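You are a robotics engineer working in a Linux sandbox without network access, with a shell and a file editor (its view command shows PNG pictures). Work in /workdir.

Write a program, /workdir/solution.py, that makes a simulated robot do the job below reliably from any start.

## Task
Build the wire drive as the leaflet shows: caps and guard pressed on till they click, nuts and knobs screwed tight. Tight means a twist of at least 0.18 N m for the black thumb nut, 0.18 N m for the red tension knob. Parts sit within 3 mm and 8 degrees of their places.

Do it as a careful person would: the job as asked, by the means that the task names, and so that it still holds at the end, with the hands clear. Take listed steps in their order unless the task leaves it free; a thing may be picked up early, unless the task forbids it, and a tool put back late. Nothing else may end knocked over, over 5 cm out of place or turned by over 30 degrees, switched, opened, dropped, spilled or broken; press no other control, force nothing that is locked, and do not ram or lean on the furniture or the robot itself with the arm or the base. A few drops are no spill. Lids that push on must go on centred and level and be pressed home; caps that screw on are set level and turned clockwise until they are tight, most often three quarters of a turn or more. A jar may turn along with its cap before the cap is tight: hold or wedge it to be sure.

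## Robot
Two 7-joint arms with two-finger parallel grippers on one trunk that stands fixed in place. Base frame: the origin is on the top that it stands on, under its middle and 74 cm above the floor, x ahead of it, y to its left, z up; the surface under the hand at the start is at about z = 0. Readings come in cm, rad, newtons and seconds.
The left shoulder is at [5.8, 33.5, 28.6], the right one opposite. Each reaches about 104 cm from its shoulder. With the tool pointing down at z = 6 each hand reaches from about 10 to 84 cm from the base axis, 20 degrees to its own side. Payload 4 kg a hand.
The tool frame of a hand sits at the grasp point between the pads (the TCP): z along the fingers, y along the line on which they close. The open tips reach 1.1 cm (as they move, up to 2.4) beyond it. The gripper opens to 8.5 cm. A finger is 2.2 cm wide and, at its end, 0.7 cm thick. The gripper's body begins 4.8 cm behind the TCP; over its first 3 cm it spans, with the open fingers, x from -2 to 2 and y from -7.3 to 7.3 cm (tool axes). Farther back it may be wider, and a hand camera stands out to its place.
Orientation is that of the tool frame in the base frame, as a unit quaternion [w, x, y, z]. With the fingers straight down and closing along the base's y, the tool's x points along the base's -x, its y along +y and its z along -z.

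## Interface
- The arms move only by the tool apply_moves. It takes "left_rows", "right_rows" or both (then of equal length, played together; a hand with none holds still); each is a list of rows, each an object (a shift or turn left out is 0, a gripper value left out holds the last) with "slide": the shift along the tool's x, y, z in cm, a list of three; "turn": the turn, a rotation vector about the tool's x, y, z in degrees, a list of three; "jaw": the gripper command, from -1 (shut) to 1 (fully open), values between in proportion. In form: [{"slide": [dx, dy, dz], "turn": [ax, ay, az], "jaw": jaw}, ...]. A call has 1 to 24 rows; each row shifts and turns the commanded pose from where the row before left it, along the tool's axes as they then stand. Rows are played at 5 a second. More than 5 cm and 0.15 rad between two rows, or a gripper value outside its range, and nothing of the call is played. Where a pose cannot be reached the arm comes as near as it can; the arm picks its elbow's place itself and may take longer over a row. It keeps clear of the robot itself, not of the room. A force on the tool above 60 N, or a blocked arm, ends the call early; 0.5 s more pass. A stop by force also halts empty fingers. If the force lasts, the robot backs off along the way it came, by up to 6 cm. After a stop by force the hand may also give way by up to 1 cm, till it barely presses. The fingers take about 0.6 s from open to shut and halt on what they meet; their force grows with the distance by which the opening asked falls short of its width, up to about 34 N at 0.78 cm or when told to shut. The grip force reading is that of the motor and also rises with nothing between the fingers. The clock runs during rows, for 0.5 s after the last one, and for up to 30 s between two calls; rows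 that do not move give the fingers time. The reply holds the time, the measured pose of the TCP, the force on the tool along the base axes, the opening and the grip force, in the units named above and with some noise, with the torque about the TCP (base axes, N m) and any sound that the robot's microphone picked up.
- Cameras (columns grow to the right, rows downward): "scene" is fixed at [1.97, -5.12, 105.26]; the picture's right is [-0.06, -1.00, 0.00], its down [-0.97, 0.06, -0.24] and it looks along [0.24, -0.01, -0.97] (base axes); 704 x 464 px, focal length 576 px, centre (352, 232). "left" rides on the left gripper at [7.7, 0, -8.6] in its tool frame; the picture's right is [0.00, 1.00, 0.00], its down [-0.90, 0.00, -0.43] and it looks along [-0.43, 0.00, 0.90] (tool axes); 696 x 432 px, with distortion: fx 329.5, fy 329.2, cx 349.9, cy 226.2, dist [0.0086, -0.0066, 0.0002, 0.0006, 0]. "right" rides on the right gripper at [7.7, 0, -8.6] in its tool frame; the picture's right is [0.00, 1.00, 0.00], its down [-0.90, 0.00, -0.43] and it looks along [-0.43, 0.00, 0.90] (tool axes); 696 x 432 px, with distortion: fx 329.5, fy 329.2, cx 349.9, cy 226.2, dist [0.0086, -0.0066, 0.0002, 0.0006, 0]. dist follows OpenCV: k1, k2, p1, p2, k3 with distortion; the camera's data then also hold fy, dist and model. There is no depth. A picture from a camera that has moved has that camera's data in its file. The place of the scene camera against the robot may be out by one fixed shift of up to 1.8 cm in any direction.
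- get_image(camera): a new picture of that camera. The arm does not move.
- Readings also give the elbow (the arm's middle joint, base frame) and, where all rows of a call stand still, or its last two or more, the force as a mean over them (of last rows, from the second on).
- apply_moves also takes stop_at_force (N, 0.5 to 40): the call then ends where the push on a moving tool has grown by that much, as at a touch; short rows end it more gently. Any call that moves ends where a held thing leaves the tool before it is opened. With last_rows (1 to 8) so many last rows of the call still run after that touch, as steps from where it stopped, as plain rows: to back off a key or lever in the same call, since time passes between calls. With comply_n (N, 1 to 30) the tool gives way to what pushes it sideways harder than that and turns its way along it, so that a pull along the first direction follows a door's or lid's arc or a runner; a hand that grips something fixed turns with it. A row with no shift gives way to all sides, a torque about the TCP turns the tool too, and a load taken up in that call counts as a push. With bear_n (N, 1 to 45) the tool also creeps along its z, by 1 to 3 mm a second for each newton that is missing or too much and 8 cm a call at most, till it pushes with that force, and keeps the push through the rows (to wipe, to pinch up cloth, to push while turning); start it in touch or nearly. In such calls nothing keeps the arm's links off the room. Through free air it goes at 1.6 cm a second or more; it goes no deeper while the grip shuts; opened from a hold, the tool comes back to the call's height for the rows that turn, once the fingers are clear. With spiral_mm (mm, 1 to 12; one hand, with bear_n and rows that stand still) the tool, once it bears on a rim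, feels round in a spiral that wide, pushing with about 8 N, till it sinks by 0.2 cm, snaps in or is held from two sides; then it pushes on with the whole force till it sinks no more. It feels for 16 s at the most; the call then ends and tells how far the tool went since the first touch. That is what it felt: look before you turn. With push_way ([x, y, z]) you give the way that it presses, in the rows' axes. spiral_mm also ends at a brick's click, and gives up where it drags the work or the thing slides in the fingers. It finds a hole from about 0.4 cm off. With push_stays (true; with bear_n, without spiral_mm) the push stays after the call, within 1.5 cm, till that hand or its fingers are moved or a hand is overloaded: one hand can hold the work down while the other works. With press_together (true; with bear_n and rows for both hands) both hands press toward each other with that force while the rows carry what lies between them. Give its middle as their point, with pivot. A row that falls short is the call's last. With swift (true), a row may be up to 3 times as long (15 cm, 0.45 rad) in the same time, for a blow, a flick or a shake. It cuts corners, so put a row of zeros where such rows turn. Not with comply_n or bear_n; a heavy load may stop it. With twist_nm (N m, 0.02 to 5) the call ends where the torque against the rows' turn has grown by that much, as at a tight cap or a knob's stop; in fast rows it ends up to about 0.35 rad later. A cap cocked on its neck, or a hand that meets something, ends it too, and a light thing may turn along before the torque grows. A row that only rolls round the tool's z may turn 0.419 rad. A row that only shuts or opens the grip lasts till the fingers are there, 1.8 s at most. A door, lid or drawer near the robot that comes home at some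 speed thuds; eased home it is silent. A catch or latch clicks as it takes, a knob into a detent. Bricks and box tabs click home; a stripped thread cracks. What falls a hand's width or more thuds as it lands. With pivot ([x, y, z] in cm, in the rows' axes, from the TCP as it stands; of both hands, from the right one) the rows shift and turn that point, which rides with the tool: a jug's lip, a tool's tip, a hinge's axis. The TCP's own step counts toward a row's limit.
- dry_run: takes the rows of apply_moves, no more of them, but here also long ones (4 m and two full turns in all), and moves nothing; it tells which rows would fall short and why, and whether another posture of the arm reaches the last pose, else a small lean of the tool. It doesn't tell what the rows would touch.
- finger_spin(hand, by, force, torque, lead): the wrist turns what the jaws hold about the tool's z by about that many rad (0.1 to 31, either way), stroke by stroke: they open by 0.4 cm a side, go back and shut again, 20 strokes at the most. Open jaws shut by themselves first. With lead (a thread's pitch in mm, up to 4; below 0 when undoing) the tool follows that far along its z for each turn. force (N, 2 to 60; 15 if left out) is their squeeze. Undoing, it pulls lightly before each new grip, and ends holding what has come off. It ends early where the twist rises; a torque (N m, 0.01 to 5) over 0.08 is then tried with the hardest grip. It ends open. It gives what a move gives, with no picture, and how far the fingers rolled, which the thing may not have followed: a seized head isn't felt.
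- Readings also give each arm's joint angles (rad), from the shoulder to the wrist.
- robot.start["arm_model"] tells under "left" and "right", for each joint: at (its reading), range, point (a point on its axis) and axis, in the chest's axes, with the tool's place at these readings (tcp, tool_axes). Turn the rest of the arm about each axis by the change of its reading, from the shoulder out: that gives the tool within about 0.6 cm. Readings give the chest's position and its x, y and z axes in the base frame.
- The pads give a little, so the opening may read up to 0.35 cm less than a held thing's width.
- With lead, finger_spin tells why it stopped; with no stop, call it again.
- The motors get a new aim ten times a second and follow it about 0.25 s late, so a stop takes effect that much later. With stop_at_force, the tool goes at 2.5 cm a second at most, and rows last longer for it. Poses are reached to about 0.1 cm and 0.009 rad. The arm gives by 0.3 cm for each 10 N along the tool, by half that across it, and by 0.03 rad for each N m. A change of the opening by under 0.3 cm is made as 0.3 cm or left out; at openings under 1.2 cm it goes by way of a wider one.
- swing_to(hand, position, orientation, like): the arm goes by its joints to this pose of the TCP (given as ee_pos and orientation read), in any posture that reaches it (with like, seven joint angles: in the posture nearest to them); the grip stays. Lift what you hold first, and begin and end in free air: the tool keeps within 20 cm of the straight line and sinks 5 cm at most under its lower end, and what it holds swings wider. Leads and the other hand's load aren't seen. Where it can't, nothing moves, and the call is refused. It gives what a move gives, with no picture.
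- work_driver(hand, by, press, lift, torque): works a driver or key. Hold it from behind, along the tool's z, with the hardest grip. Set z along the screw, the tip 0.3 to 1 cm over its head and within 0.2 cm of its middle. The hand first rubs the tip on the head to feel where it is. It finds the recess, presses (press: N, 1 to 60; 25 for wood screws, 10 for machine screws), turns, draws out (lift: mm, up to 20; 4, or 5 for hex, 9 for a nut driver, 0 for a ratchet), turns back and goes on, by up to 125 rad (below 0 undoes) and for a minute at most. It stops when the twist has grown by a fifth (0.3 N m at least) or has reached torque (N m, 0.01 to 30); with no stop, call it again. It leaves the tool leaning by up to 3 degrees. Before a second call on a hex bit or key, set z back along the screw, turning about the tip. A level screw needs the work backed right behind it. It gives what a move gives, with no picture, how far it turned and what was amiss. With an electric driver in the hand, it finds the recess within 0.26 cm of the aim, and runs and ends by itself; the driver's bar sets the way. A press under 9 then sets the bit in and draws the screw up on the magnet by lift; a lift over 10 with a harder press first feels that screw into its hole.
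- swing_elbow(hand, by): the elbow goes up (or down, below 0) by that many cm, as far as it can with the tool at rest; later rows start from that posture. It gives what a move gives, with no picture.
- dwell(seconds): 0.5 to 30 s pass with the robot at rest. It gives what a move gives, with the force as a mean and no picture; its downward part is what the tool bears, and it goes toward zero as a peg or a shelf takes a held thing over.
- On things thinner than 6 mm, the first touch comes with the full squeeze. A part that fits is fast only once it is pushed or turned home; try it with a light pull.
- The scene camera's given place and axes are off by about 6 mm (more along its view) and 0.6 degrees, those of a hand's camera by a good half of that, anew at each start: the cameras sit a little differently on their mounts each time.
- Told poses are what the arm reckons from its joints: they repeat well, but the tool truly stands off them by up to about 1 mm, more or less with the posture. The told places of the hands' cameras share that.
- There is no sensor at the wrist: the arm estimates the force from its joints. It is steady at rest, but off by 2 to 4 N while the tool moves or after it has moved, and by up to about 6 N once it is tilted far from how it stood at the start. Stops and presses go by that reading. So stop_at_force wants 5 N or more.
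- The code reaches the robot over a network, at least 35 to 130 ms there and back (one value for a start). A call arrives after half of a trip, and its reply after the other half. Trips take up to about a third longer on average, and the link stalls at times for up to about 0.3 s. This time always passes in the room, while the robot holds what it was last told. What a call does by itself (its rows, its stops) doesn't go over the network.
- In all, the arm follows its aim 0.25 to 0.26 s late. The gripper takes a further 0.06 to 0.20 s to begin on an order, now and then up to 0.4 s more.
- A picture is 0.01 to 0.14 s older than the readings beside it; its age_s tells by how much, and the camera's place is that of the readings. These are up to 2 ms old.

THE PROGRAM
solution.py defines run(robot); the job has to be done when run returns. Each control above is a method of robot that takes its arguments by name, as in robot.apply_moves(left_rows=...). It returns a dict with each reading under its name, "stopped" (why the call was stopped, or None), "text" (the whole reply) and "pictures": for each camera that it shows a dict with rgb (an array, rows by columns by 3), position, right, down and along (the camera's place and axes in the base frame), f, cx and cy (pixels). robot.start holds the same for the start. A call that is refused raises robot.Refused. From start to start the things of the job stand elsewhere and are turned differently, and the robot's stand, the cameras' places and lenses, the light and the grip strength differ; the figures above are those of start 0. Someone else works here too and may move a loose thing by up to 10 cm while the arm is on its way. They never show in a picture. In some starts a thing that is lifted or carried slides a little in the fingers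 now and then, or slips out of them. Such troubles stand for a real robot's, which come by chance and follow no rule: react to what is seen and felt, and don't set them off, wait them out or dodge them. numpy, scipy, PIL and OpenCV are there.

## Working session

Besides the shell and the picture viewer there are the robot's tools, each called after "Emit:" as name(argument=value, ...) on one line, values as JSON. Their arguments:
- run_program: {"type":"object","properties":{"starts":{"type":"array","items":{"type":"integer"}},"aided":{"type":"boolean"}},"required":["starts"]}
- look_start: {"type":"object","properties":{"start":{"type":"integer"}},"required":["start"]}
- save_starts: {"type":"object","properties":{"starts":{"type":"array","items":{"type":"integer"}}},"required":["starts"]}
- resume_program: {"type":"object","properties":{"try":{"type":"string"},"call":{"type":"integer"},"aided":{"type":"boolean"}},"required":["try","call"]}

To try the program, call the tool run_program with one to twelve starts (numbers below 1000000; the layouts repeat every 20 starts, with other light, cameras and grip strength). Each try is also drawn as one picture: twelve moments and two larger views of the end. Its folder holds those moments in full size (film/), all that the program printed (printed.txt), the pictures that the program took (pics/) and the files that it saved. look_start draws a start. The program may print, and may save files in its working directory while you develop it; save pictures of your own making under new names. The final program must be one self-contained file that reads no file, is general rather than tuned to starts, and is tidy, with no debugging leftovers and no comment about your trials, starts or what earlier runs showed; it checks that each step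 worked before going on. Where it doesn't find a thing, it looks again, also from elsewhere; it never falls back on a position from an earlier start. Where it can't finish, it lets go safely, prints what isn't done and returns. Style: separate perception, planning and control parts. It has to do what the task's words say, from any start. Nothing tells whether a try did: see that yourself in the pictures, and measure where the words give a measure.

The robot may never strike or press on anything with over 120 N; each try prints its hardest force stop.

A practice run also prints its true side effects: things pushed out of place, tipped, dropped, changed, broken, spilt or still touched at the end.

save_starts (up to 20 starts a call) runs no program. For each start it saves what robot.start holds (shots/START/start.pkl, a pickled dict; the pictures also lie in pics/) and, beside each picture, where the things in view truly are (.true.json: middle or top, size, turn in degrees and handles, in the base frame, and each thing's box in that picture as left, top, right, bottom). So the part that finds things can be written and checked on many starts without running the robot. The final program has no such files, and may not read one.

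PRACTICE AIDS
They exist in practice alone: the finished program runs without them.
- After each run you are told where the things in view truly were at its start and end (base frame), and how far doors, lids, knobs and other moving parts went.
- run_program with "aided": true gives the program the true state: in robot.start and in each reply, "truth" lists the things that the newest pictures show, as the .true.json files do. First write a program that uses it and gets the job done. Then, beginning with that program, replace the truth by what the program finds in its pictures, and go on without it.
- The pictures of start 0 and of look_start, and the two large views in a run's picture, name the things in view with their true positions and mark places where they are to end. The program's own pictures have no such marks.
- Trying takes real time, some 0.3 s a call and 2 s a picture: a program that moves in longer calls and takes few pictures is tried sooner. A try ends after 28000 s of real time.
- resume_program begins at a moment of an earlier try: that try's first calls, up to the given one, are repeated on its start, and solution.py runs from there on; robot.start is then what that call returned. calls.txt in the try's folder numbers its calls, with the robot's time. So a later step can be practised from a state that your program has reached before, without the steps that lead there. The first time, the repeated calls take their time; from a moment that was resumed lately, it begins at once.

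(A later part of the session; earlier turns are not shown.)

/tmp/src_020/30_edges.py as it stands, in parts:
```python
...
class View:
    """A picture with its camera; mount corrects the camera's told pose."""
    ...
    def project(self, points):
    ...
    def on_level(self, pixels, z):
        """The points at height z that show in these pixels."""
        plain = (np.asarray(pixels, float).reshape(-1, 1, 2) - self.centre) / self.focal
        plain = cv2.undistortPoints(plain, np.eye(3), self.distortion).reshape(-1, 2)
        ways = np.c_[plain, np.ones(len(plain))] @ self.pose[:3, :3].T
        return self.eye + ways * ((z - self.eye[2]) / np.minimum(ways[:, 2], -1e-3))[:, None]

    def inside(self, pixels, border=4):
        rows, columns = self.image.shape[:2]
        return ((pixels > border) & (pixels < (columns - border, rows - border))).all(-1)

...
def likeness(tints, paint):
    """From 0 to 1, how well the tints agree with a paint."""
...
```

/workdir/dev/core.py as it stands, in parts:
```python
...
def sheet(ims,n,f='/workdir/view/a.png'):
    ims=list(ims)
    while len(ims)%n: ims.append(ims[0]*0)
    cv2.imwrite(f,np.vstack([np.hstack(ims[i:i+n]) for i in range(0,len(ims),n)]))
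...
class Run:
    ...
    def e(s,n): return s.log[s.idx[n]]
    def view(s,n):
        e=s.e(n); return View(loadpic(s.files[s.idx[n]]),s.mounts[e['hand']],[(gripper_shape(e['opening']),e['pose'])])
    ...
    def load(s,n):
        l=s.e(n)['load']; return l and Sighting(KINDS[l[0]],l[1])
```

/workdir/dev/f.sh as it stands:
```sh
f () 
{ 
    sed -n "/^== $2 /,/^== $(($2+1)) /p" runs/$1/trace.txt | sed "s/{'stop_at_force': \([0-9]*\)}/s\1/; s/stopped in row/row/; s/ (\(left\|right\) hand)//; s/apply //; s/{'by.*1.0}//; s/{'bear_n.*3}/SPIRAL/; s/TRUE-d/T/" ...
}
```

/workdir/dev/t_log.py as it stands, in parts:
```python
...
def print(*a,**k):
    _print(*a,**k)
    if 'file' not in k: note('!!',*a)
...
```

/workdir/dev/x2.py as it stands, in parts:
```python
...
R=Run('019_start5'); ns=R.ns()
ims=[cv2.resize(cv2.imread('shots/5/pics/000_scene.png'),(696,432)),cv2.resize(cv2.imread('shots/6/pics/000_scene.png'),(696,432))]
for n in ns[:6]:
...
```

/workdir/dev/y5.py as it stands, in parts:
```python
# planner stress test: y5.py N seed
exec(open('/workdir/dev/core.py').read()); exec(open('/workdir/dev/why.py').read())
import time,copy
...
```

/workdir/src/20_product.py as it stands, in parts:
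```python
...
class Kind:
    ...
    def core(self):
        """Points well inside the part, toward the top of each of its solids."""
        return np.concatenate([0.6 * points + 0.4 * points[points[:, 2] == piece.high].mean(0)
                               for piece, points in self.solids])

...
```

Emit:
run_program(starts=[34,35,36,37,39,46,21,22,23,24,27,29], aided=true)

```text
start 34: the program ran to its end; ended at 1363 s after 355 calls; force stops 0; side effects: none; picture: runs/024_start34/film.png
truly, at the start (base frame, cm): small gear middle [25.2, 23.3, 0.6], turned 50.0 degrees; blue wire guide middle [50.1, 6.6, 2.0], turned 144.0 degrees; white wire guide middle [30.2, 40.0, 2.0], turned -175.0 degrees; green wire guide middle [12.9, 23.6, 2.0], turned -143.0 degrees; large gear middle [33.7, 32.1, 0.6], turned 134.0 degrees; grooved feed roll middle [5.8, 13.2, 0.6], turned -2.0 degrees; pressure arm middle [39.9, -18.0, 1.6], turned 9.0 degrees; pressure roll middle [12.0, 5.0, 0.6], turned -81.0 degrees; large gear middle [18.5, 6.2, 0.6], turned 110.0 degrees; grooved feed roll middle [45.0, 17.8, 0.6], turned 67.0 degrees; pressure arm middle [16.9, -18.3, 1.6], turned 75.0 degrees; pressure roll middle [16.5, -6.7, 0.6], turned -52.0 degrees; gear guard middle [31.2, -16.9, 0.7], turned -108.0 degrees; black thumb nut middle [15.0, 15.9, 1.5], turned 147.0 degrees; axle cap middle [38.3, -12.1, 0.6], turned 150.0 degrees; red tension knob middle [44.2, -9.3, 1.1], turned 51.0 degrees
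truly, at the end (base frame, cm): small gear middle [29.5, 4.0, 5.0], turned -43.0 degrees; blue wire guide middle [32.8, 11.4, 5.6], turned 91.0 degrees; white wire guide middle [32.8, 4.0, 5.6], turned 90.0 degrees; green wire guide middle [32.9, -3.6, 5.6], turned -90.0 degrees; large gear middle [31.0, 7.6, 5.0], turned 44.0 degrees; grooved feed roll middle [30.9, 0.4, 6.2], turned 24.0 degrees; pressure arm middle [34.8, 7.6, 6.0], turned 90.0 degrees; pressure roll middle [34.8, 7.6, 6.2], turned -171.0 degrees; large gear middle [30.9, 0.4, 5.0], turned 65.0 degrees; grooved feed roll middle [31.0, 7.6, 6.2], turned 52.0 degrees; pressure arm middle [34.8, 0.4, 6.0], turned -90.0 degrees; pressure roll middle [34.8, 0.4, 6.2], turned -96.0 degrees; gear guard middle [29.5, 4.0, 6.3], turned -139.0 degrees; black thumb nut middle [30.9, 0.4, 8.3], turned -34.0 degrees; axle cap middle [34.8, 7.6, 7.5], turned 120.0 degrees; red tension knob middle [34.7, 10.3, 7.7], turned -27.0 degrees
The wire drive is built.

start 35: the program ran to its end; ended at 1392 s after 345 calls; force stops 0; side effects: none; picture: runs/024_start35/film.png
truly, at the start (base frame, cm): small gear middle [20.7, 13.8, 0.6], turned -63.0 degrees; blue wire guide middle [43.3, 38.3, 2.0], turned 23.0 degrees; white wire guide middle [46.6, 19.1, 2.0], turned 145.0 degrees; green wire guide middle [39.8, 15.3, 2.0], turned -147.0 degrees; large gear middle [12.2, 21.5, 0.6], turned 99.0 degrees; grooved feed roll middle [31.7, 29.0, 0.6], turned 161.0 degrees; pressure arm middle [13.2, -2.3, 1.6], turned -24.0 degrees; pressure roll middle [47.4, -19.8, 0.6], turned -107.0 degrees; large gear middle [10.1, 6.1, 0.6], turned -25.0 degrees; grooved feed roll middle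 [29.2, 11.5, 0.6], turned 1.0 degrees; pressure arm middle [45.9, -30.8, 1.6], turned -38.0 degrees; pressure roll middle [37.9, -22.7, 0.6], turned -43.0 degrees; gear guard middle [23.2, -35.6, 0.7], turned 64.0 degrees; black thumb nut middle [36.8, 10.9, 1.5], turned -170.0 degrees; red tension knob middle [31.1, -27.8, 1.1], turned -16.0 degrees; black thumb nut middle [29.8, 22.2, 1.5], turned 93.0 degrees
truly, at the end (base frame, cm): small gear middle [29.6, -6.0, 5.0], turned -138.0 degrees; blue wire guide middle [33.0, 1.4, 5.6], turned -90.0 degrees; white wire guide middle [32.8, -6.0, 5.6], turned 90.0 degrees; green wire guide middle [32.9, -13.6, 5.6], turned 89.0 degrees; large gear middle [31.0, -9.6, 5.0], turned -156.0 degrees; grooved feed roll middle [31.0, -2.4, 6.2], turned 128.0 degrees; pressure arm middle [34.8, -9.6, 6.0], turned -90.0 degrees; pressure roll middle [34.8, -9.6, 6.2], turned -120.0 degrees; large gear middle [31.0, -2.4, 5.0], turned -11.0 degrees; grooved feed roll middle [31.0, -9.6, 6.2], turned -94.0 degrees; pressure arm middle [34.8, -2.5, 6.0], turned 90.0 degrees; pressure roll middle [34.8, -2.5, 6.2], turned -91.0 degrees; gear guard middle [29.6, -6.0, 6.3], turned -165.0 degrees; black thumb nut middle [31.0, -9.6, 8.3], turned -162.0 degrees; axle cap middle [34.8, -9.6, 7.5], turned 14.0 degrees; red tension knob middle [34.8, 0.3, 7.7], turned -54.0 degrees
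The wire drive is built.

start 36: the program ran to its end; ended at 2049 s after 757 calls; force stops 1, the hardest at 60 N; side effects: none; picture: runs/024_start36/film.png
truly, at the start (base frame, cm): small gear middle [31.3, 13.2, 0.6], turned -32.0 degrees; blue wire guide middle [28.5, 25.5, 2.0], turned -67.0 degrees; white wire guide middle [22.9, 40.4, 2.0], turned 24.0 degrees; green wire guide middle [51.7, 28.1, 2.0], turned -45.0 degrees; large gear middle [12.7, 20.5, 0.6], turned 74.0 degrees; grooved feed roll middle [35.1, 31.7, 0.6], turned -31.0 degrees; pressure arm middle [27.8, -28.7, 1.6], turned -77.0 degrees; pressure roll middle [11.0, -3.4, 0.6], turned 14.0 degrees; large gear middle [34.9, 24.2, 0.6], turned 67.0 degrees; grooved feed roll middle [43.1, 29.2, 0.6], turned -136.0 degrees; pressure arm middle [9.7, -14.3, 1.6], turned -135.0 degrees; pressure roll middle [17.2, -12.7, 0.6], turned -85.0 degrees; gear guard middle [44.0, -22.0, 0.7], turned 148.0 degrees; black thumb nut middle [25.7, 19.0, 1.5], turned 120.0 degrees; axle cap middle [45.1, -5.6, 0.6], turned 105.0 degrees; red tension knob middle [38.4, -31.7, 1.1], turned 76.0 degrees
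truly, at the end (base frame, cm): small gear middle [24.6, -1.0, 5.0], turned 43.0 degrees; blue wire guide middle [27.9, 6.5, 5.6], turned -90.0 degrees; white wire guide middle [27.8, -1.0, 5.6], turned 90.0 degrees; green wire guide middle [27.9, -8.5, 5.6], turned 90.0 degrees; large gear middle [26.0, -4.6, 5.0], turned 179.0 degrees; grooved feed roll middle [26.0, 2.6, 6.2], turned -79.0 degrees; pressure arm middle [29.7, 2.7, 6.0], turned -90.0 degrees; pressure roll middle [29.7, 2.6, 6.2], turned -7.0 degrees; large gear middle [25.9, 2.6, 5.0], turned -8.0 degrees; grooved feed roll middle [26.0, -4.5, 6.2], turned 84.0 degrees; pressure arm middle [29.7, -4.6, 6.0], turned 90.0 degrees; pressure roll middle [29.7, -4.6, 6.2], turned -175.0 degrees; gear guard middle [24.5, -1.0, 6.3], turned 105.0 degrees; black thumb nut middle [26.0, -4.6, 8.3], turned 17.0 degrees; axle cap middle [29.7, -4.6, 7.5], turned -45.0 degrees; red tension knob middle [29.7, -7.3, 7.7], turned -14.0 degrees
pressure arm: the part slipped out of the fingers
pressure arm: the part slipped out of the fingers
pressure arm: the part slipped out of the fingers
red tension knob: the part slipped out of the fingers
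red tension knob: the part was not found
red tension knob: the part was not found
red tension knob: the part was not found
red tension knob: the part was not found
red tension knob: the part was not found
red tension knob: the part was not found
red tension knob: the right hand was stopped (stopped in row 10 (right hand): the force on the tool passed its limit at 60 N (the readings are from after the stop); the commanded pose is now the measured one)
The wire drive is built.

start 37: the program ran to its end; ended at 1534 s after 422 calls; force stops 0; side effects: none; picture: runs/024_start37/film.png
truly, at the start (base frame, cm): small gear middle [18.7, -21.2, 0.6], turned 112.0 degrees; blue wire guide middle [40.0, 12.7, 2.0], turned -40.0 degrees; white wire guide middle [18.6, 19.3, 2.0], turned 171.0 degrees; green wire guide middle [46.7, 15.6, 2.0], turned 79.0 degrees; large gear middle [35.3, -1.2, 0.6], turned 86.0 degrees; grooved feed roll middle [23.7, 1.2, 0.6], turned 145.0 degrees; pressure arm middle [41.7, -47.6, 1.6], turned 168.0 degrees; pressure roll middle [19.2, -46.0, 0.6], turned 86.0 degrees; large gear middle [39.4, 22.1, 0.6], turned 175.0 degrees; grooved feed roll middle [14.2, -6.2, 0.6], turned 104.0 degrees; pressure arm middle [17.7, -36.7, 1.6], turned -39.0 degrees; pressure roll middle [54.7, -42.9, 0.6], turned -175.0 degrees; gear guard middle [20.5, -5.3, 0.7], turned 39.0 degrees; black thumb nut middle [46.0, 0.6, 1.5], turned 153.0 degrees; axle cap middle [35.2, -57.5, 0.6], turned -63.0 degrees; red tension knob middle [46.4, -31.5, 1.1], turned 66.0 degrees
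truly, at the end (base frame, cm): small gear middle [29.5, -16.0, 5.0], turned -173.0 degrees; blue wire guide middle [32.9, -8.5, 5.6], turned -90.0 degrees; white wire guide middle [32.8, -16.0, 5.6], turned -90.0 degrees; green wire guide middle [32.9, -23.5, 5.6], turned 90.0 degrees; large gear middle [31.0, -19.6, 5.0], turned -96.0 degrees; grooved feed roll middle [31.0, -12.4, 6.2], turned 156.0 degrees; pressure arm middle [34.8, -12.4, 6.0], turned -90.0 degrees; pressure roll middle [34.8, -19.6, 6.2], turned -81.0 degrees; large gear middle [31.0, -12.4, 5.0], turned 100.0 degrees; grooved feed roll middle [31.0, -19.6, 6.2], turned 50.0 degrees; pressure arm middle [34.7, -19.6, 6.0], turned -90.0 degrees; pressure roll middle [34.9, -12.4, 6.2], turned -125.0 degrees; gear guard middle [29.6, -16.0, 6.3], turned 13.0 degrees; black thumb nut middle [31.0, -12.4, 8.3], turned 169.0 degrees; axle cap middle [34.8, -12.4, 7.5], turned -17.0 degrees; red tension knob middle [34.8, -9.7, 7.7], turned -39.0 degrees
large gear: the part slipped out of the fingers
black thumb nut: the part slipped out of the fingers
black thumb nut: the part slipped out of the fingers
The wire drive is built.

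start 39: the program ran to its end; ended at 1232 s after 649 calls; force stops 0; side effects: none; picture: runs/024_start39/film.png
truly, at the start (base frame, cm): small gear middle [24.0, 19.0, 0.6], turned 143.0 degrees; blue wire guide middle [43.9, 45.4, 2.0], turned -126.0 degrees; white wire guide middle [27.7, 37.0, 2.0], turned -102.0 degrees; green wire guide middle [50.9, 38.2, 2.0], turned 23.0 degrees; large gear middle [36.8, 47.8, 0.6], turned -12.0 degrees; grooved feed roll middle [36.2, 21.3, 0.6], turned 102.0 degrees; pressure arm middle [44.4, -28.2, 1.6], turned 10.0 degrees; pressure roll middle [19.7, -1.0, 0.6], turned 133.0 degrees; large gear middle [40.7, 28.2, 0.6], turned -9.0 degrees; grooved feed roll middle [23.3, 26.1, 0.6], turned 166.0 degrees; pressure arm middle [41.5, -11.8, 1.6], turned 127.0 degrees; pressure roll middle [44.8, -37.1, 0.6], turned -123.0 degrees; gear guard middle [21.5, -19.3, 0.7], turned -142.0 degrees; black thumb nut middle [17.9, 7.4, 1.5], turned -146.0 degrees; axle cap middle [26.1, -30.3, 0.6], turned 154.0 degrees; red tension knob middle [34.0, -34.7, 1.1], turned -94.0 degrees
truly, at the end (base frame, cm): small gear middle [29.5, 4.0, 5.0], turned 68.0 degrees; blue wire guide middle [32.8, 11.5, 5.6], turned -90.0 degrees; white wire guide middle [32.8, 4.0, 5.6], turned -90.0 degrees; green wire guide middle [32.8, -3.5, 5.6], turned -90.0 degrees; large gear middle [31.0, 0.4, 5.0], turned -133.0 degrees; grooved feed roll middle [31.0, 7.6, 6.2], turned 89.0 degrees; pressure arm middle [34.8, 0.5, 6.0], turned 90.0 degrees; pressure roll middle [34.8, 0.5, 6.2], turned 100.0 degrees; large gear middle [31.0, 7.6, 5.0], turned -83.0 degrees; grooved feed roll middle [31.0, 0.4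, 6.2], turned 114.0 degrees; pressure arm middle [34.8, 7.6, 6.0], turned -90.0 degrees; pressure roll middle [34.9, 7.6, 6.2], turned -137.0 degrees; gear guard middle [29.6, 4.0, 6.3], turned -39.0 degrees; black thumb nut middle [17.9, 7.4, 1.5], turned -146.0 degrees; axle cap middle [34.8, 7.6, 7.5], turned -87.0 degrees; red tension knob middle [34.0, -34.7, 1.1], turned -94.0 degrees
blue wire guide: the part slipped out of the fingers
blue wire guide: the part does not show clearly
white wire guide: the part slipped out of the fingers
white wire guide: the part slipped out of the fingers
grooved feed roll: the part slipped out of the fingers
axle cap: the part slipped out of the fingers
axle cap: the part is not on its seat as it should be
axle cap: the part was not found
axle cap: the part was not found
axle cap: the part was not found
axle cap: the part was not found
axle cap: the part was not found
axle cap: the part was not found
axle cap: the part was not found
Not finished, because the axle cap could not be fitted. Still to fit: axle cap, black thumb nut, black thumb nut, red tension knob, red tension knob.

start 46: the program ran to its end; ended at 1664 s after 394 calls; force stops 0; side effects: none; picture: runs/024_start46/film.png
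truly, at the start (base frame, cm): small gear middle [23.8, 13.1, 0.6], turned 54.0 degrees; blue wire guide middle [39.6, 12.1, 2.0], turned -53.0 degrees; white wire guide middle [16.6, -1.8, 2.0], turned 125.0 degrees; green wire guide middle [36.8, 23.9, 2.0], turned 159.0 degrees; grooved feed roll middle [33.7, 17.3, 0.6], turned -130.0 degrees; pressure arm middle [37.4, -43.5, 1.6], turned -162.0 degrees; pressure roll middle [40.7, -27.2, 0.6], turned -18.0 degrees; large gear middle [50.5, 14.9, 0.6], turned -153.0 degrees; pressure arm middle [15.5, -42.5, 1.6], turned 143.0 degrees; pressure roll middle [34.0, -37.5, 0.6], turned 112.0 degrees; gear guard middle [5.8, -22.9, 0.7], turned -96.0 degrees; black thumb nut middle [16.1, 17.8, 1.5], turned 38.0 degrees; axle cap middle [48.3, -37.2, 0.6], turned 85.0 degrees; red tension knob middle [30.6, -27.3, 1.1], turned -133.0 degrees; black thumb nut middle [56.5, 23.1, 1.5], turned 77.0 degrees; axle cap middle [17.8, -34.3, 0.6], turned -178.0 degrees
truly, at the end (base frame, cm): small gear middle [24.5, -11.0, 5.0], turned 100.0 degrees; blue wire guide middle [27.9, -3.5, 5.6], turned -90.0 degrees; white wire guide middle [27.8, -11.0, 5.6], turned 90.0 degrees; green wire guide middle [27.9, -18.5, 5.6], turned 89.0 degrees; large gear middle [26.0, -14.6, 5.0], turned 115.0 degrees; grooved feed roll middle [26.0, -7.4, 6.2], turned -144.0 degrees; pressure arm middle [29.7, -7.5, 6.0], turned -90.0 degrees; pressure roll middle [29.7, -14.6, 6.2], turned -2.0 degrees; large gear middle [26.0, -7.4, 5.0], turned -153.0 degrees; grooved feed roll middle [26.0, -14.6, 6.2], turned -5.0 degrees; pressure arm middle [29.7, -14.7, 6.0], turned 90.0 degrees; pressure roll middle [29.7, -7.4, 6.2],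 turned 97.0 degrees; gear guard middle [24.6, -11.0, 6.3], turned -66.0 degrees; black thumb nut middle [26.0, -14.6, 8.3], turned -158.0 degrees; axle cap middle [29.7, -7.5, 7.5], turned 85.0 degrees; red tension knob middle [29.8, -4.7, 7.7], turned -26.0 degrees
grooved feed roll: the fingers did not close on the part
The wire drive is built.

start 21: the program ran to its end; ended at 1439 s after 377 calls; force stops 0; side effects: none; picture: runs/024_start21/film.png
truly, at the start (base frame, cm): small gear middle [35.9, 24.4, 0.6], turned -123.0 degrees; blue wire guide middle [47.4, 19.8, 2.0], turned 46.0 degrees; white wire guide middle [18.9, 19.0, 2.0], turned -49.0 degrees; green wire guide middle [25.8, -21.5, 2.0], turned 60.0 degrees; large gear middle [45.4, 13.3, 0.6], turned -97.0 degrees; grooved feed roll middle [36.6, 9.9, 0.6], turned -87.0 degrees; pressure roll middle [28.0, -37.5, 0.6], turned -134.0 degrees; large gear middle [22.2, 36.4, 0.6], turned 67.0 degrees; grooved feed roll middle [33.2, 16.2, 0.6], turned 92.0 degrees; pressure arm middle [53.9, -34.1, 1.6], turned 42.0 degrees; pressure roll middle [38.1, -33.7, 0.6], turned -166.0 degrees; gear guard middle [30.5, 8.5, 0.7], turned -113.0 degrees; black thumb nut middle [54.4, 24.7, 1.5], turned 34.0 degrees; axle cap middle [13.7, -11.1, 0.6], turned 29.0 degrees; red tension knob middle [44.7, -41.7, 1.1], turned -6.0 degrees; black thumb nut middle [47.7, 26.0, 1.5], turned 26.0 degrees
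truly, at the end (base frame, cm): small gear middle [29.6, -6.0, 5.0], turned -106.0 degrees; blue wire guide middle [32.9, 1.5, 5.6], turned -91.0 degrees; white wire guide middle [32.9, -6.0, 5.6], turned 90.0 degrees; green wire guide middle [32.9, -13.5, 5.6], turned 90.0 degrees; large gear middle [31.0, -2.4, 5.0], turned -157.0 degrees; grooved feed roll middle [31.0, -9.6, 6.2], turned -159.0 degrees; pressure arm middle [34.8, -9.6, 6.0], turned -90.0 degrees; pressure roll middle [34.8, -9.6, 6.2], turned 155.0 degrees; large gear middle [31.0, -9.6, 5.0], turned 112.0 degrees; grooved feed roll middle [31.0, -2.4, 6.2], turned 76.0 degrees; pressure arm middle [34.8, -2.4, 6.0], turned -90.0 degrees; pressure roll middle [34.8, -2.4, 6.2], turned 175.0 degrees; gear guard middle [29.6, -6.0, 6.3], turned -52.0 degrees; black thumb nut middle [31.0, -9.6, 8.3], turned 19.0 degrees; axle cap middle [34.8, -2.4, 7.5], turned 106.0 degrees; red tension knob middle [34.8, -12.3, 7.7], turned -105.0 degrees
The wire drive is built.

start 22: the program ran to its end; ended at 1405 s after 370 calls; force stops 0; side effects: none; picture: runs/024_start22/film.png
truly, at the start (base frame, cm): small gear middle [13.2, -1.4, 0.6], turned -176.0 degrees; blue wire guide middle [41.4, 38.5, 2.0], turned 151.0 degrees; white wire guide middle [48.0, 33.9, 2.0], turned 150.0 degrees; green wire guide middle [38.4, 44.5, 2.0], turned -165.0 degrees; large gear middle [20.3, 5.4, 0.6], turned -103.0 degrees; grooved feed roll middle [22.8, 39.6, 0.6], turned 20.0 degrees; pressure arm middle [20.1, -15.0, 1.6], turned 57.0 degrees; pressure roll middle [55.9, -22.3, 0.6], turned -75.0 degrees; large gear middle [23.4, 23.6, 0.6], turned -17.0 degrees; grooved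 feed roll middle [41.1, 23.7, 0.6], turned -25.0 degrees; pressure arm middle [40.8, -27.5, 1.6], turned -100.0 degrees; pressure roll middle [29.9, -18.6, 0.6], turned 39.0 degrees; gear guard middle [48.2, -24.2, 0.7], turned -96.0 degrees; black thumb nut middle [18.7, 29.9, 1.5], turned 139.0 degrees; axle cap middle [31.8, -24.7, 0.6], turned 164.0 degrees; red tension knob middle [45.9, -17.1, 1.1], turned -39.0 degrees
truly, at the end (base frame, cm): small gear middle [29.6, 4.0, 5.0], turned -146.0 degrees; blue wire guide middle [32.9, 11.5, 5.6], turned 90.0 degrees; white wire guide middle [32.9, 4.0, 5.6], turned 90.0 degrees; green wire guide middle [32.9, -3.5, 5.6], turned 90.0 degrees; large gear middle [31.0, 7.6, 5.0], turned -164.0 degrees; grooved feed roll middle [31.0, 0.4, 6.2], turned -4.0 degrees; pressure arm middle [34.8, 0.4, 6.0], turned -90.0 degrees; pressure roll middle [34.9, 7.7, 6.2], turned 176.0 degrees; large gear middle [31.0, 0.4, 5.0], turned 43.0 degrees; grooved feed roll middle [31.0, 7.6, 6.2], turned -55.0 degrees; pressure arm middle [34.8, 7.7, 6.0], turned -90.0 degrees; pressure roll middle [34.8, 0.5, 6.2], turned 26.0 degrees; gear guard middle [29.6, 4.0, 6.3], turned -109.0 degrees; black thumb nut middle [31.0, 0.4, 8.3], turned -95.0 degrees; axle cap middle [34.8, 0.4, 7.5], turned 149.0 degrees; red tension knob middle [34.8, 10.3, 7.7], turned -55.0 degrees
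small gear: the fingers did not close on the part
pressure roll: the part slipped out of the fingers
The wire drive is built.

start 23: the program ran to its end; ended at 1453 s after 379 calls; force stops 0; side effects: none; picture: runs/024_start23/film.png
truly, at the start (base frame, cm): small gear middle [57.1, 25.4, 0.6], turned -43.0 degrees; white wire guide middle [25.6, 37.1, 2.0], turned -164.0 degrees; green wire guide middle [25.6, 16.9, 2.0], turned 99.0 degrees; large gear middle [28.2, 9.6, 0.6], turned -152.0 degrees; grooved feed roll middle [27.2, 25.6, 0.6], turned -18.0 degrees; pressure arm middle [44.9, -21.8, 1.6], turned -37.0 degrees; pressure roll middle [21.3, -5.2, 0.6], turned -172.0 degrees; large gear middle [44.2, 14.4, 0.6], turned -97.0 degrees; grooved feed roll middle [12.9, 5.6, 0.6], turned -26.0 degrees; pressure arm middle [48.4, -40.7, 1.6], turned 63.0 degrees; pressure roll middle [14.9, -29.4, 0.6], turned 54.0 degrees; gear guard middle [12.5, -19.2, 0.7], turned 118.0 degrees; black thumb nut middle [45.2, 29.0, 1.5], turned -105.0 degrees; axle cap middle [51.6, 0.7, 0.6], turned 29.0 degrees; red tension knob middle [35.0, -39.7, 1.1], turned -80.0 degrees; black thumb nut middle [36.5, 15.3, 1.5], turned -109.0 degrees
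truly, at the end (base frame, cm): small gear middle [29.5, -6.0, 5.0], turned -23.0 degrees; blue wire guide middle [32.9, 1.6, 5.6], turned -91.0 degrees; white wire guide middle [32.8, -6.0, 5.6], turned -91.0 degrees; green wire guide middle [32.8, -13.5, 5.6], turned 89.0 degrees; large gear middle [31.0, -2.4, 5.0], turned 163.0 degrees; grooved feed roll middle [30.9, -9.6, 6.2], turned 114.0 degrees; pressure arm middle [34.8, -2.4, 6.0], turned 89.0 degrees; pressure roll middle [34.7, -2.4, 6.2], turned 95.0 degrees; large gear middle [30.9, -9.6, 5.0], turned -159.0 degrees; grooved feed roll middle [30.9, -2.4, 6.2], turned 35.0 degrees; pressure arm middle [34.7, -9.6, 6.0], turned 89.0 degrees; pressure roll middle [34.7, -9.6, 6.2], turned -174.0 degrees; gear guard middle [29.5, -6.0, 6.3], turned 178.0 degrees; black thumb nut middle [31.0, -2.4, 8.3], turned -126.0 degrees; axle cap middle [34.7, -9.6, 7.5], turned 179.0 degrees; red tension knob middle [34.6, -12.3, 7.7], turned -1.0 degrees
small gear: the part slipped out of the fingers
pressure arm: the part slipped out of the fingers
pressure roll: the fingers did not close on the part
The wire drive is built.

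start 24: the program ran to its end; ended at 1433 s after 375 calls; force stops 0; side effects: none; picture: runs/024_start24/film.png
truly, at the start (base frame, cm): small gear middle [17.1, 14.9, 0.6], turned -32.0 degrees; blue wire guide middle [32.9, 21.1, 2.0], turned -127.0 degrees; white wire guide middle [33.3, 11.0, 2.0], turned -35.0 degrees; green wire guide middle [20.3, 4.5, 2.0], turned 122.0 degrees; large gear middle [41.8, 27.2, 0.6], turned 49.0 degrees; grooved feed roll middle [10.9, 4.3, 0.6], turned -11.0 degrees; large gear middle [26.3, 30.4, 0.6], turned -155.0 degrees; grooved feed roll middle [49.3, 20.2, 0.6], turned -93.0 degrees; pressure arm middle [30.0, -36.6, 1.6], turned 54.0 degrees; pressure roll middle [22.1, -3.4, 0.6], turned 29.0 degrees; gear guard middle [43.8, -32.3, 0.7], turned -45.0 degrees; black thumb nut middle [49.3, 13.3, 1.5], turned -138.0 degrees; axle cap middle [12.8, -11.2, 0.6], turned -141.0 degrees; red tension knob middle [18.1, -10.3, 1.1], turned 16.0 degrees; black thumb nut middle [42.5, 16.6, 1.5], turned -122.0 degrees; axle cap middle [28.6, -30.5, 0.6], turned -71.0 degrees
truly, at the end (base frame, cm): small gear middle [29.5, -6.0, 5.0], turned -2.0 degrees; blue wire guide middle [32.9, 1.5, 5.6], turned 88.0 degrees; white wire guide middle [32.8, -6.0, 5.6], turned -90.0 degrees; green wire guide middle [32.9, -13.4, 5.6], turned 90.0 degrees; large gear middle [31.0, -2.3, 5.0], turned -26.0 degrees; grooved feed roll middle [31.0, -2.3, 6.2], turned -56.0 degrees; pressure arm middle [34.8, -9.5, 6.0], turned 90.0 degrees; pressure roll middle [34.8, -9.5, 6.2], turned -85.0 degrees; large gear middle [31.0, -9.5, 5.0], turned -109.0 degrees; grooved feed roll middle [31.0, -9.5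, 6.2], turned 144.0 degrees; pressure arm middle [34.8, -2.4, 6.0], turned 90.0 degrees; pressure roll middle [34.8, -2.4, 6.2], turned -4.0 degrees; gear guard middle [29.5, -6.0, 6.3], turned -45.0 degrees; black thumb nut middle [31.0, -2.4, 8.3], turned -123.0 degrees; axle cap middle [34.8, -2.4, 7.5], turned -6.0 degrees; red tension knob middle [34.7, 0.3, 7.7], turned -22.0 degrees
The wire drive is built.

start 27: the program ran to its end; ended at 1433 s after 377 calls; force stops 0; side effects: none; picture: runs/024_start27/film.png
truly, at the start (base frame, cm): small gear middle [13.0, -13.1, 0.6], turned 104.0 degrees; blue wire guide middle [18.7, 2.0, 2.0], turned 31.0 degrees; white wire guide middle [19.9, 19.9, 2.0], turned 79.0 degrees; green wire guide middle [44.5, 12.0, 2.0], turned 5.0 degrees; large gear middle [20.0, -7.5, 0.6], turned 175.0 degrees; grooved feed roll middle [47.0, 25.7, 0.6], turned 129.0 degrees; pressure arm middle [43.8, -34.2, 1.6], turned -73.0 degrees; pressure roll middle [24.7, -42.4, 0.6], turned 23.0 degrees; large gear middle [32.5, 27.3, 0.6], turned -122.0 degrees; grooved feed roll middle [34.8, 8.2, 0.6], turned 173.0 degrees; pressure arm middle [54.5, -42.9, 1.6], turned -14.0 degrees; pressure roll middle [37.1, -43.2, 0.6], turned -124.0 degrees; gear guard middle [16.1, -23.2, 0.7], turned -56.0 degrees; black thumb nut middle [19.0, 11.9, 1.5], turned -38.0 degrees; axle cap middle [45.7, -24.7, 0.6], turned -164.0 degrees; red tension knob middle [16.3, -33.2, 1.1], turned 120.0 degrees
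truly, at the end (base frame, cm): small gear middle [29.5, -6.0, 5.0], turned 179.0 degrees; blue wire guide middle [32.8, 1.5, 5.6], turned 90.0 degrees; white wire guide middle [32.8, -6.0, 5.6], turned -90.0 degrees; green wire guide middle [32.8, -13.6, 5.6], turned -91.0 degrees; large gear middle [30.9, -9.6, 5.0], turned -125.0 degrees; grooved feed roll middle [30.9, -2.4, 6.2], turned 96.0 degrees; pressure arm middle [34.7, -9.7, 6.0], turned 90.0 degrees; pressure roll middle [34.8, -9.7, 6.2], turned -158.0 degrees; large gear middle [31.0, -2.4, 5.0], turned 164.0 degrees; grooved feed roll middle [30.9, -9.6, 6.2], turned 96.0 degrees; pressure arm middle [34.8, -2.5, 6.0], turned 90.0 degrees; pressure roll middle [34.8, -2.5, 6.2], turned -113.0 degrees; gear guard middle [29.5, -6.0, 6.3], turned 34.0 degrees; black thumb nut middle [30.9, -9.6, 8.3], turned -6.0 degrees; axle cap middle [34.7, -9.7, 7.5], turned -179.0 degrees; red tension knob middle [34.7, 0.3, 7.7], turned -32.0 degrees
pressure arm: the part slipped out of the fingers
pressure roll: the fingers did not close on the part
The wire drive is built.

start 29: the program ran to its end; ended at 2206 s after 1036 calls; force stops 0; side effects: none; picture: runs/024_start29/film.png
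truly, at the start (base frame, cm): small gear middle [25.4, 23.4, 0.6], turned -89.0 degrees; blue wire guide middle [31.5, 12.7, 2.0], turned 86.0 degrees; white wire guide middle [35.0, 26.1, 2.0], turned 13.0 degrees; green wire guide middle [54.1, 18.2, 2.0], turned -48.0 degrees; large gear middle [12.0, -9.9, 0.6], turned -163.0 degrees; grooved feed roll middle [33.1, 5.4, 0.6], turned 89.0 degrees; pressure arm middle [40.9, -47.7, 1.6], turned 138.0 degrees; pressure roll middle [56.6, -42.6, 0.6], turned 138.0 degrees; large gear middle [40.5, 7.7, 0.6], turned 62.0 degrees; grooved feed roll middle [23.6, 14.2, 0.6], turned -145.0 degrees; pressure arm middle [15.6, -23.9, 1.6], turned -7.0 degrees; pressure roll middle [50.6, -51.5, 0.6], turned 179.0 degrees; gear guard middle [22.6, -35.9, 0.7], turned -97.0 degrees; black thumb nut middle [39.8, 18.1, 1.5], turned -41.0 degrees; axle cap middle [41.8, -33.5, 0.6], turned 54.0 degrees; red tension knob middle [43.6, -40.0, 1.1], turned 154.0 degrees
truly, at the end (base frame, cm): small gear middle [29.5, -11.0, 5.0], turned -180.0 degrees; blue wire guide middle [32.8, -3.5, 5.6], turned 90.0 degrees; white wire guide middle [32.8, -11.0, 5.6], turned -90.0 degrees; green wire guide middle [32.9, -18.5, 5.6], turned 90.0 degrees; large gear middle [31.0, -14.6, 5.0], turned -177.0 degrees; grooved feed roll middle [31.0, -7.4, 6.2], turned 92.0 degrees; pressure arm middle [34.8, -7.4, 6.0], turned -90.0 degrees; pressure roll middle [34.8, -14.5, 6.2], turned 167.0 degrees; large gear middle [31.0, -7.4, 5.0], turned 2.0 degrees; grooved feed roll middle [31.0, -14.6, 6.2], turned 123.0 degrees; pressure arm middle [34.8, -14.6, 6.0], turned -90.0 degrees; pressure roll middle [34.8, -7.4, 6.2], turned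 175.0 degrees; gear guard middle [29.5, -11.0, 6.3], turned -159.0 degrees; black thumb nut middle [31.0, -14.6, 8.3], turned -42.0 degrees; axle cap middle [34.8, -7.4, 7.5], turned 53.0 degrees; red tension knob middle [34.7, -4.7, 7.7], turned -27.0 degrees
red tension knob: the fingers did not get down to the part
red tension knob: the part could not be taken
red tension knob: the part could not be taken
red tension knob: the part could not be taken
red tension knob: the part could not be taken
red tension knob: the part could not be taken
red tension knob: the part could not be taken
red tension knob: the part could not be taken
Not finished, because the red tension knob could not be fitted. Still to fit: red tension knob.
```

```bash
cd /workdir; . dev/f.sh; grep -n -A32 -m1 "red tension knob: the part slipped" runs/024_start36/trace.txt | head -5; grep -B14 -A22 -m1 "red tension knob: the part slipped" runs/024_start36/trace.txt | sed "s/{'stop_at_force': \([0-9]*\)}/s\1/; s/apply //" | cut -c1-150; echo ......; grep -B8 -A30 -m1 "passed its limit" runs/024_start36/trace.txt | sed "s/{'stop_at_force': \([0-9]*\)}/s\1/; s/apply //" | cut -c1-170
```

```text
590:!! red tension knob: the part slipped out of the fingers
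591-- recover
592- #365 1162s apply r 14  [ 38.78 -35.81  21.95] h-88 w0.00 F [-3.0, 1.1, -2.4] 
593- #366 picture right
594- #367 1165s apply r 13  [ 36.84 -37.49  26.08] h-8 w0.00 F [-3.0, 0.1, -1.2] 
 #357 1139s l 2  [25.97 -4.61 16.33] h-148 w3.74 F [-0.3, -0.6, -1.7] 
 #358 picture left
  housing [-0.08 -0.07 -0.  ] -0.07
  onseat [ 0.01 -0.    0.03] tilt 0.3 0.74 TRUE-d [ 0.09 -0.04 -0.03] tilt 0
== 17 red tension knob cpu 27
  grip ('red tension knob*79 [ 38.36 -31.58   1.1 ] 0.71', 'right', 'shift', 'open 4.1', 'lean -35')
 #359 1144s l 22  [44.09 45.93 33.9 ] h-0 w3.74 F [0.2, -0.7, -1.4] 
 #360 1148s r 17  [ 36.56 -37.64  11.14] h-105 w4.00 F [-2.5, 0.0, 0.0] 
 #361 picture right
  seen red tension knob*79 [ 38.45 -31.63   1.1 ] 0.82 [ 0.09 -0.04  0.  ] TRUE-d [-0.05 -0.07  0.  ] tilt 79
 #362 1153s r 19 s8 [ 37.68 -34.14   2.86] h-104 w4.00 F [-2.1, 0.4, 1.7] 
 #363 1154s r 1  [ 37.67 -34.13   2.87] h-104 w2.52 F [-2.7, 1.4, 1.1] 
- put_down
 #364 1159s r 24  [ 38.85 -37.78  16.09] h-2 w0.00 F [-1.8, 1.3, -1.3] heard: thud, thud stopped in row 21 (right hand): the held thing left the tool
!! red tension knob: the part slipped out of the fingers
- recover
 #365 1162s r 14  [ 38.78 -35.81  21.95] h-88 w0.00 F [-3.0, 1.1, -2.4] 
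 #366 picture right
 #367 1165s r 13  [ 36.84 -37.49  26.08] h-8 w0.00 F [-3.0, 0.1, -1.2] 
 #368 picture right
 #369 1168s r 13  [ 38.21 -39.66  22.01] h71 w0.00 F [-2.1, 1.6, -0.1] 
 #370 picture right
 #371 1172s r 14  [29.54  5.39 16.58] h80 w3.29 F [-1.9, -1.4, 0.2] 
 #372 picture right
  housing [ 0.06 -0.03 -0.04] -0.17
  onseat [0.   0.   0.65] tilt 0.2 0.00 TRUE-d [ 39.85 -48.93  -7.19] tilt 79
 #373 1177s r 17  [ 44.   -46.04  33.86] h0 w3.29 F [-1.3, -0.3, -0.6] 
 #374 1179s l 6  [25.98 30.03 33.95] h-0 w3.74 F [-0.5, 0.7, -1.6] 
 #375 picture left
 #376 picture right
 #377 1182s l 7  [49.98 22.   34.  ] h-0 w3.74 F [0.2, 0.5, -1.2] 
 #378 picture left
 #379 picture right
 #380 1184s l 6  [44.07 45.98 33.99] h-0 w3.74 F [-1.3, -1.1, -0.1] 
 #381 picture left
 #382 picture right
 #383 1187s l 11  [32.1  50.   33.93] h-80 w3.74 F [0.1, 0.2, -0.3] 
......
 #714 1802s l 14  [30.02 20.11 34.14] h-30 w3.74 F [-0.6, 0.5, -1.4] 
 #715 picture left
 #716 picture right
 #717 1805s l 8  [43.98 46.07 33.98] h0 w3.74 F [-0.4, 0.9, -1.8] 
 #718 picture left
 #719 picture right
  revise gone: [] new: ['red tension knob*79 [ 69.46 -43.59   1.1 ] 0.45'] missing []
  grip ('red tension knob*79 [ 69.46 -43.59   1.1 ] 0.45', 'right', 'shift', 'open 4.1', 'lean 5')
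 #720 1808s r 10  [ 67.17 -43.31  12.81] h-13 w4.11 F [-2.0, 0.2, 0.1] stopped in row 10 (right hand): the force on the tool passed its limit at 60 N (the readings are fr
!! red tension knob: the right hand was stopped (stopped in row 10 (right hand): the force on the tool passed its limit at 60 N (the readings are from after the stop); th
- recover
 #721 1809s r 2  [ 66.05 -43.16  20.16] h-13 w4.11 F [-2.2, 1.6, -1.1] 
  grip ('red tension knob*79 [ 69.46 -43.59   1.1 ] 0.45', 'right', 'shift', 'open 4.1', 'lean 25')
 #722 1811s r 5  [ 64.6  -42.54  11.25] h-13 w4.11 F [-3.0, 2.3, 2.0] 
 #723 picture right
  seen red tension knob*79 [ 69.54 -43.54   1.1 ] 0.98 [ 0.08  0.05 -0.  ] TRUE-d [ 0.06 -0.06  0.  ] tilt 79
 #724 1815s r 18 s8 [ 67.26 -43.16   3.18] h-12 w4.11 F [-2.6, 1.0, -1.2] 
 #725 1816s r 1  [ 67.26 -43.15   3.2 ] h-12 w2.44 F [-2.3, 1.4, -1.2] 
- put_down
 #726 1821s r 22  [ 55.92 -46.35   8.23] h92 w2.44 F [-1.9, 1.9, -0.4] 
 #727 picture right
  held [0.   0.01 0.2 ] [-0. -0.  0.] 0.90 TRUE-d [0.08 0.05 0.25] tilt 79
 #728 1822s r 2  [ 56.02 -46.37   5.36] h92 w2.44 F [-1.9, 1.0, -0.1] 
 #729 1825s r 12 s5 [ 56.08 -46.41   3.16] h92 w2.44 F [-2.9, 0.9, 0.1] 
    part at [40.97 29.39 -3.92]
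 #730 1826s r 1  [ 56.09 -46.41   3.16] h92 w3.92 F [-2.8, 1.0, -0.1] 
 #731 1828s r 3  [ 56.16 -49.16  11.13] h92 w3.92 F [-2.2, 1.8, -1.0] 
  grip ('red tension knob*79 [ 56.   -44.01   1.1 ] 1.00', 'right', 'shift', 'open 4.1', 'lean 45')
 #732 1829s r 5  [ 56.3  -51.41  10.94] h93 w3.92 F [-2.8, 1.6, -0.2] 
 #733 picture right
  seen red tension knob*79 [ 55.95 -43.99   1.1 ] 0.89 [-0.05  0.03 -0.  ] TRUE-d [0.15 0.09 0.  ] tilt 79
 #734 1834s r 19 s8 [ 56.07 -46.62   2.68] h92 w3.92 F [-1.4, 0.0, 2.3] 
 #735 1835s r 1  [ 56.09 -46.63   2.71] h92 w2.44 F [-1.5, 0.0, 2.1] 
- put_down
 #736 1839s r 19  [ 56.05 -42.85   9.96] h93 w2.44 F [-3.0, 0.3, -0.5] 
 #737 picture right
  held [ 0.02 -0.06  0.  ] [ 0.  0. -0.] 0.82 TRUE-d [ 0.07  0.   -0.04] tilt 1
 #738 1840s r 2  [ 56.05 -42.89   6.92] h93 w2.44 F [-2.2, -0.4, -0.5] 
 #739 1843s r 12 s5 [ 56.04 -42.96   5.08] h93 w2.44 F [-1.8, 0.8, 1.9] stopped in row 12 (right hand): FORCE
```

```bash
cd /workdir; export OMP_NUM_THREADS=1; cat > dev/pv.py <<'E'
# pv.py run n n n ... : plain pictures as a sheet
exec(open('/workdir/dev/core.py').read())
R=Run(sys.argv[1]); ims=[]
for n in sys.argv[2:]:
    im=cv2.imread(R.files[R.idx[int(n)]]) if n!='s' else cv2.resize(cv2.imread(R.d+'/pics/000_scene.png'),(696,432))
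    cv2.putText(im,n,(5,20),0,.6,(0,0,255),2); ims.append(im)
sheet(ims,2)
E
python3 dev/pv.py 024_start36 s 379 713 723; ls runs/024_start36/film
```

```text
00_0s.png
01_59s.png
02_96s.png
03_163s.png
04_254s.png
05_399s.png
06_549s.png
07_854s.png
08_1105s.png
09_1427s.png
10_1667s.png
11_2049s.png
```

View /workdir/view/a.png

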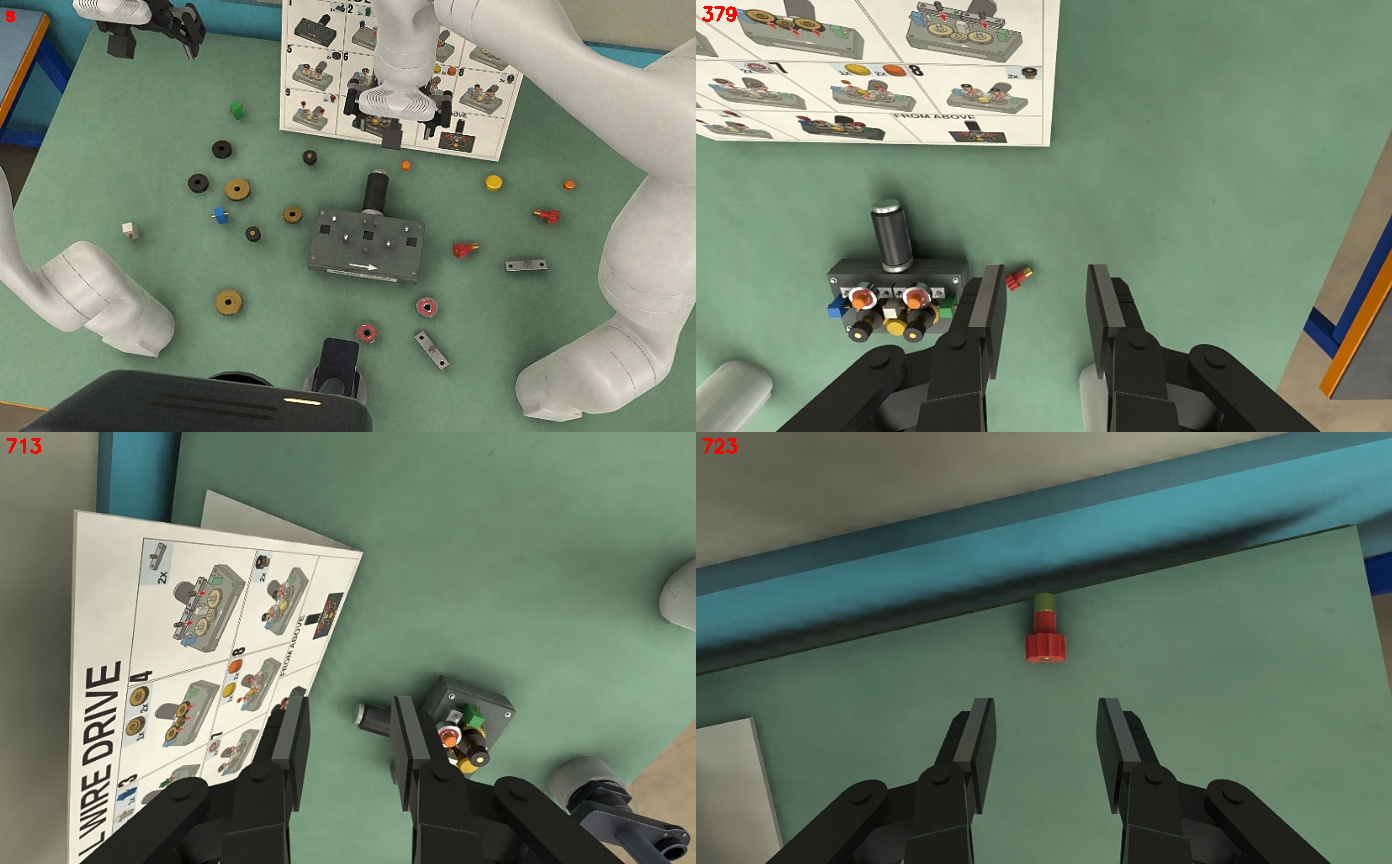

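```bash
cd /workdir; python3 -c "
import cv2,numpy as np
a=[cv2.imread('runs/024_start36/film/'+f) for f in ('09_1427s.png','11_2049s.png')]; print(a[0].shape)
cv2.imwrite('view/a.png',np.hstack([cv2.resize(i,(700,int(700*i.shape[0]/i.shape[1]))) for i in a]))"
```

```text
(400, 640, 3)
```

View /workdir/view/a.png

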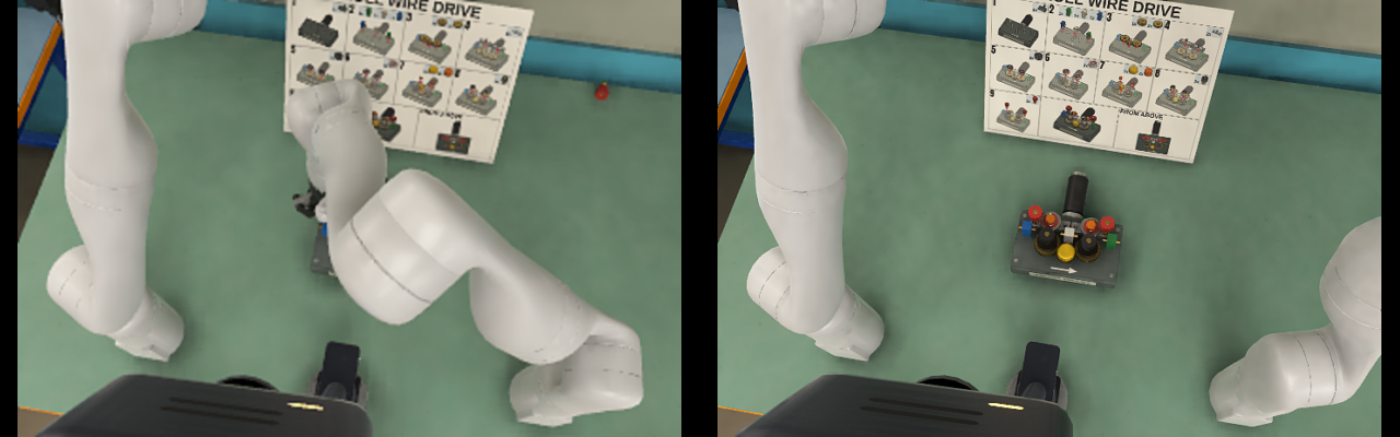

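```bash
cd /workdir; export OMP_NUM_THREADS=1; cat > dev/z3.py <<'E'
exec(open('/workdir/dev/core.py').read())
ims=[]
for s in range(20):
    st=pickle.load(open('shots/%d/start.pkl'%s,'rb')); v=View(st['pictures']['scene'])
    x,y=np.meshgrid(np.arange(-30,100,.5),np.arange(-90,90,.5)); P=np.stack([x,y,0*x],-1)
    px=v.project(P); t=cv2.remap(v.tints,np.float32(px),None,cv2.INTER_LINEAR); bare=(likeness(t,'table')>.5)&v.inside(px,0)
    bare=cv2.morphologyEx(np.uint8(bare),cv2.MORPH_OPEN,np.ones((5,5)))>0
    far=[x[0][np.nonzero(bare[np.argmin(abs(y[:,0]-yy))])[0].max()] if bare[np.argmin(abs(y[:,0]-yy))].any() else None for yy in (-55,-45,-35,30,40,50)]
    ins=v.inside(px,0); lim=[x[0][np.nonzero(ins[np.argmin(abs(y[:,0]-yy))])[0].max()] for yy in (-45,40)]
    print(s,'far',far,'view limit',lim,'x>',x[bare].min(),'y',y[bare].min(),y[bare].max())
    if s<6: ims.append(np.rot90(cv2.remap(st['pictures']['scene']['rgb'][:,:,::-1].copy(),np.float32(px),None,cv2.INTER_LINEAR))[:,::-1].copy())
sheet(ims,3)
R=Run('024_start36'); v=R.view(723); print(v.on_level([(10,233),(345,165),(655,95),(690,290)],0)); print(v.eye, R.e(723)['pose'])
E
python3 dev/z3.py
```

```text
0 far [np.float64(69.5), np.float64(75.5), np.float64(67.5), np.float64(65.0), np.float64(68.5), np.float64(68.5)] view limit [np.float64(75.5), np.float64(80.5)] x> -4.5 y -70.0 59.5
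1 far [np.float64(75.0), np.float64(58.0), np.float64(67.0), np.float64(75.0), np.float64(75.0), np.float64(75.0)] view limit [np.float64(78.0), np.float64(90.0)] x> -6.0 y -67.5 58.5
2 far [np.float64(78.5), np.float64(78.5), np.float64(78.5), np.float64(65.5), np.float64(72.5), np.float64(70.5)] view limit [np.float64(99.5), np.float64(88.5)] x> -3.0 y -57.5 67.5
3 far [np.float64(69.0), np.float64(65.0), np.float64(54.0), np.float64(74.5), np.float64(59.5), np.float64(72.0)] view limit [np.float64(90.5), np.float64(99.5)] x> -5.5 y -71.0 58.0
4 far [None, np.float64(71.5), np.float64(77.5), np.float64(70.0), np.float64(78.0), np.float64(74.0)] view limit [np.float64(71.5), np.float64(99.5)] x> -4.0 y -51.5 61.0Traceback (most recent call last):
  File "/workdir/dev/z3.py", line 9, in <module>
    ins=v.inside(px,0); lim=[x[0][np.nonzero(ins[np.argmin(abs(y[:,0]-yy))])[0].max()] for yy in (-45,40)]
                                  ~~~~~~~~~~~~~~~~~~~~~~~~~~~~~~~~~~~~~~~~~~~~~~~~~^^
    return umr_maximum(a, axis, None, out, keepdims, initial, where)
ValueError: zero-size array to reduction operation maximum which has no identity
```

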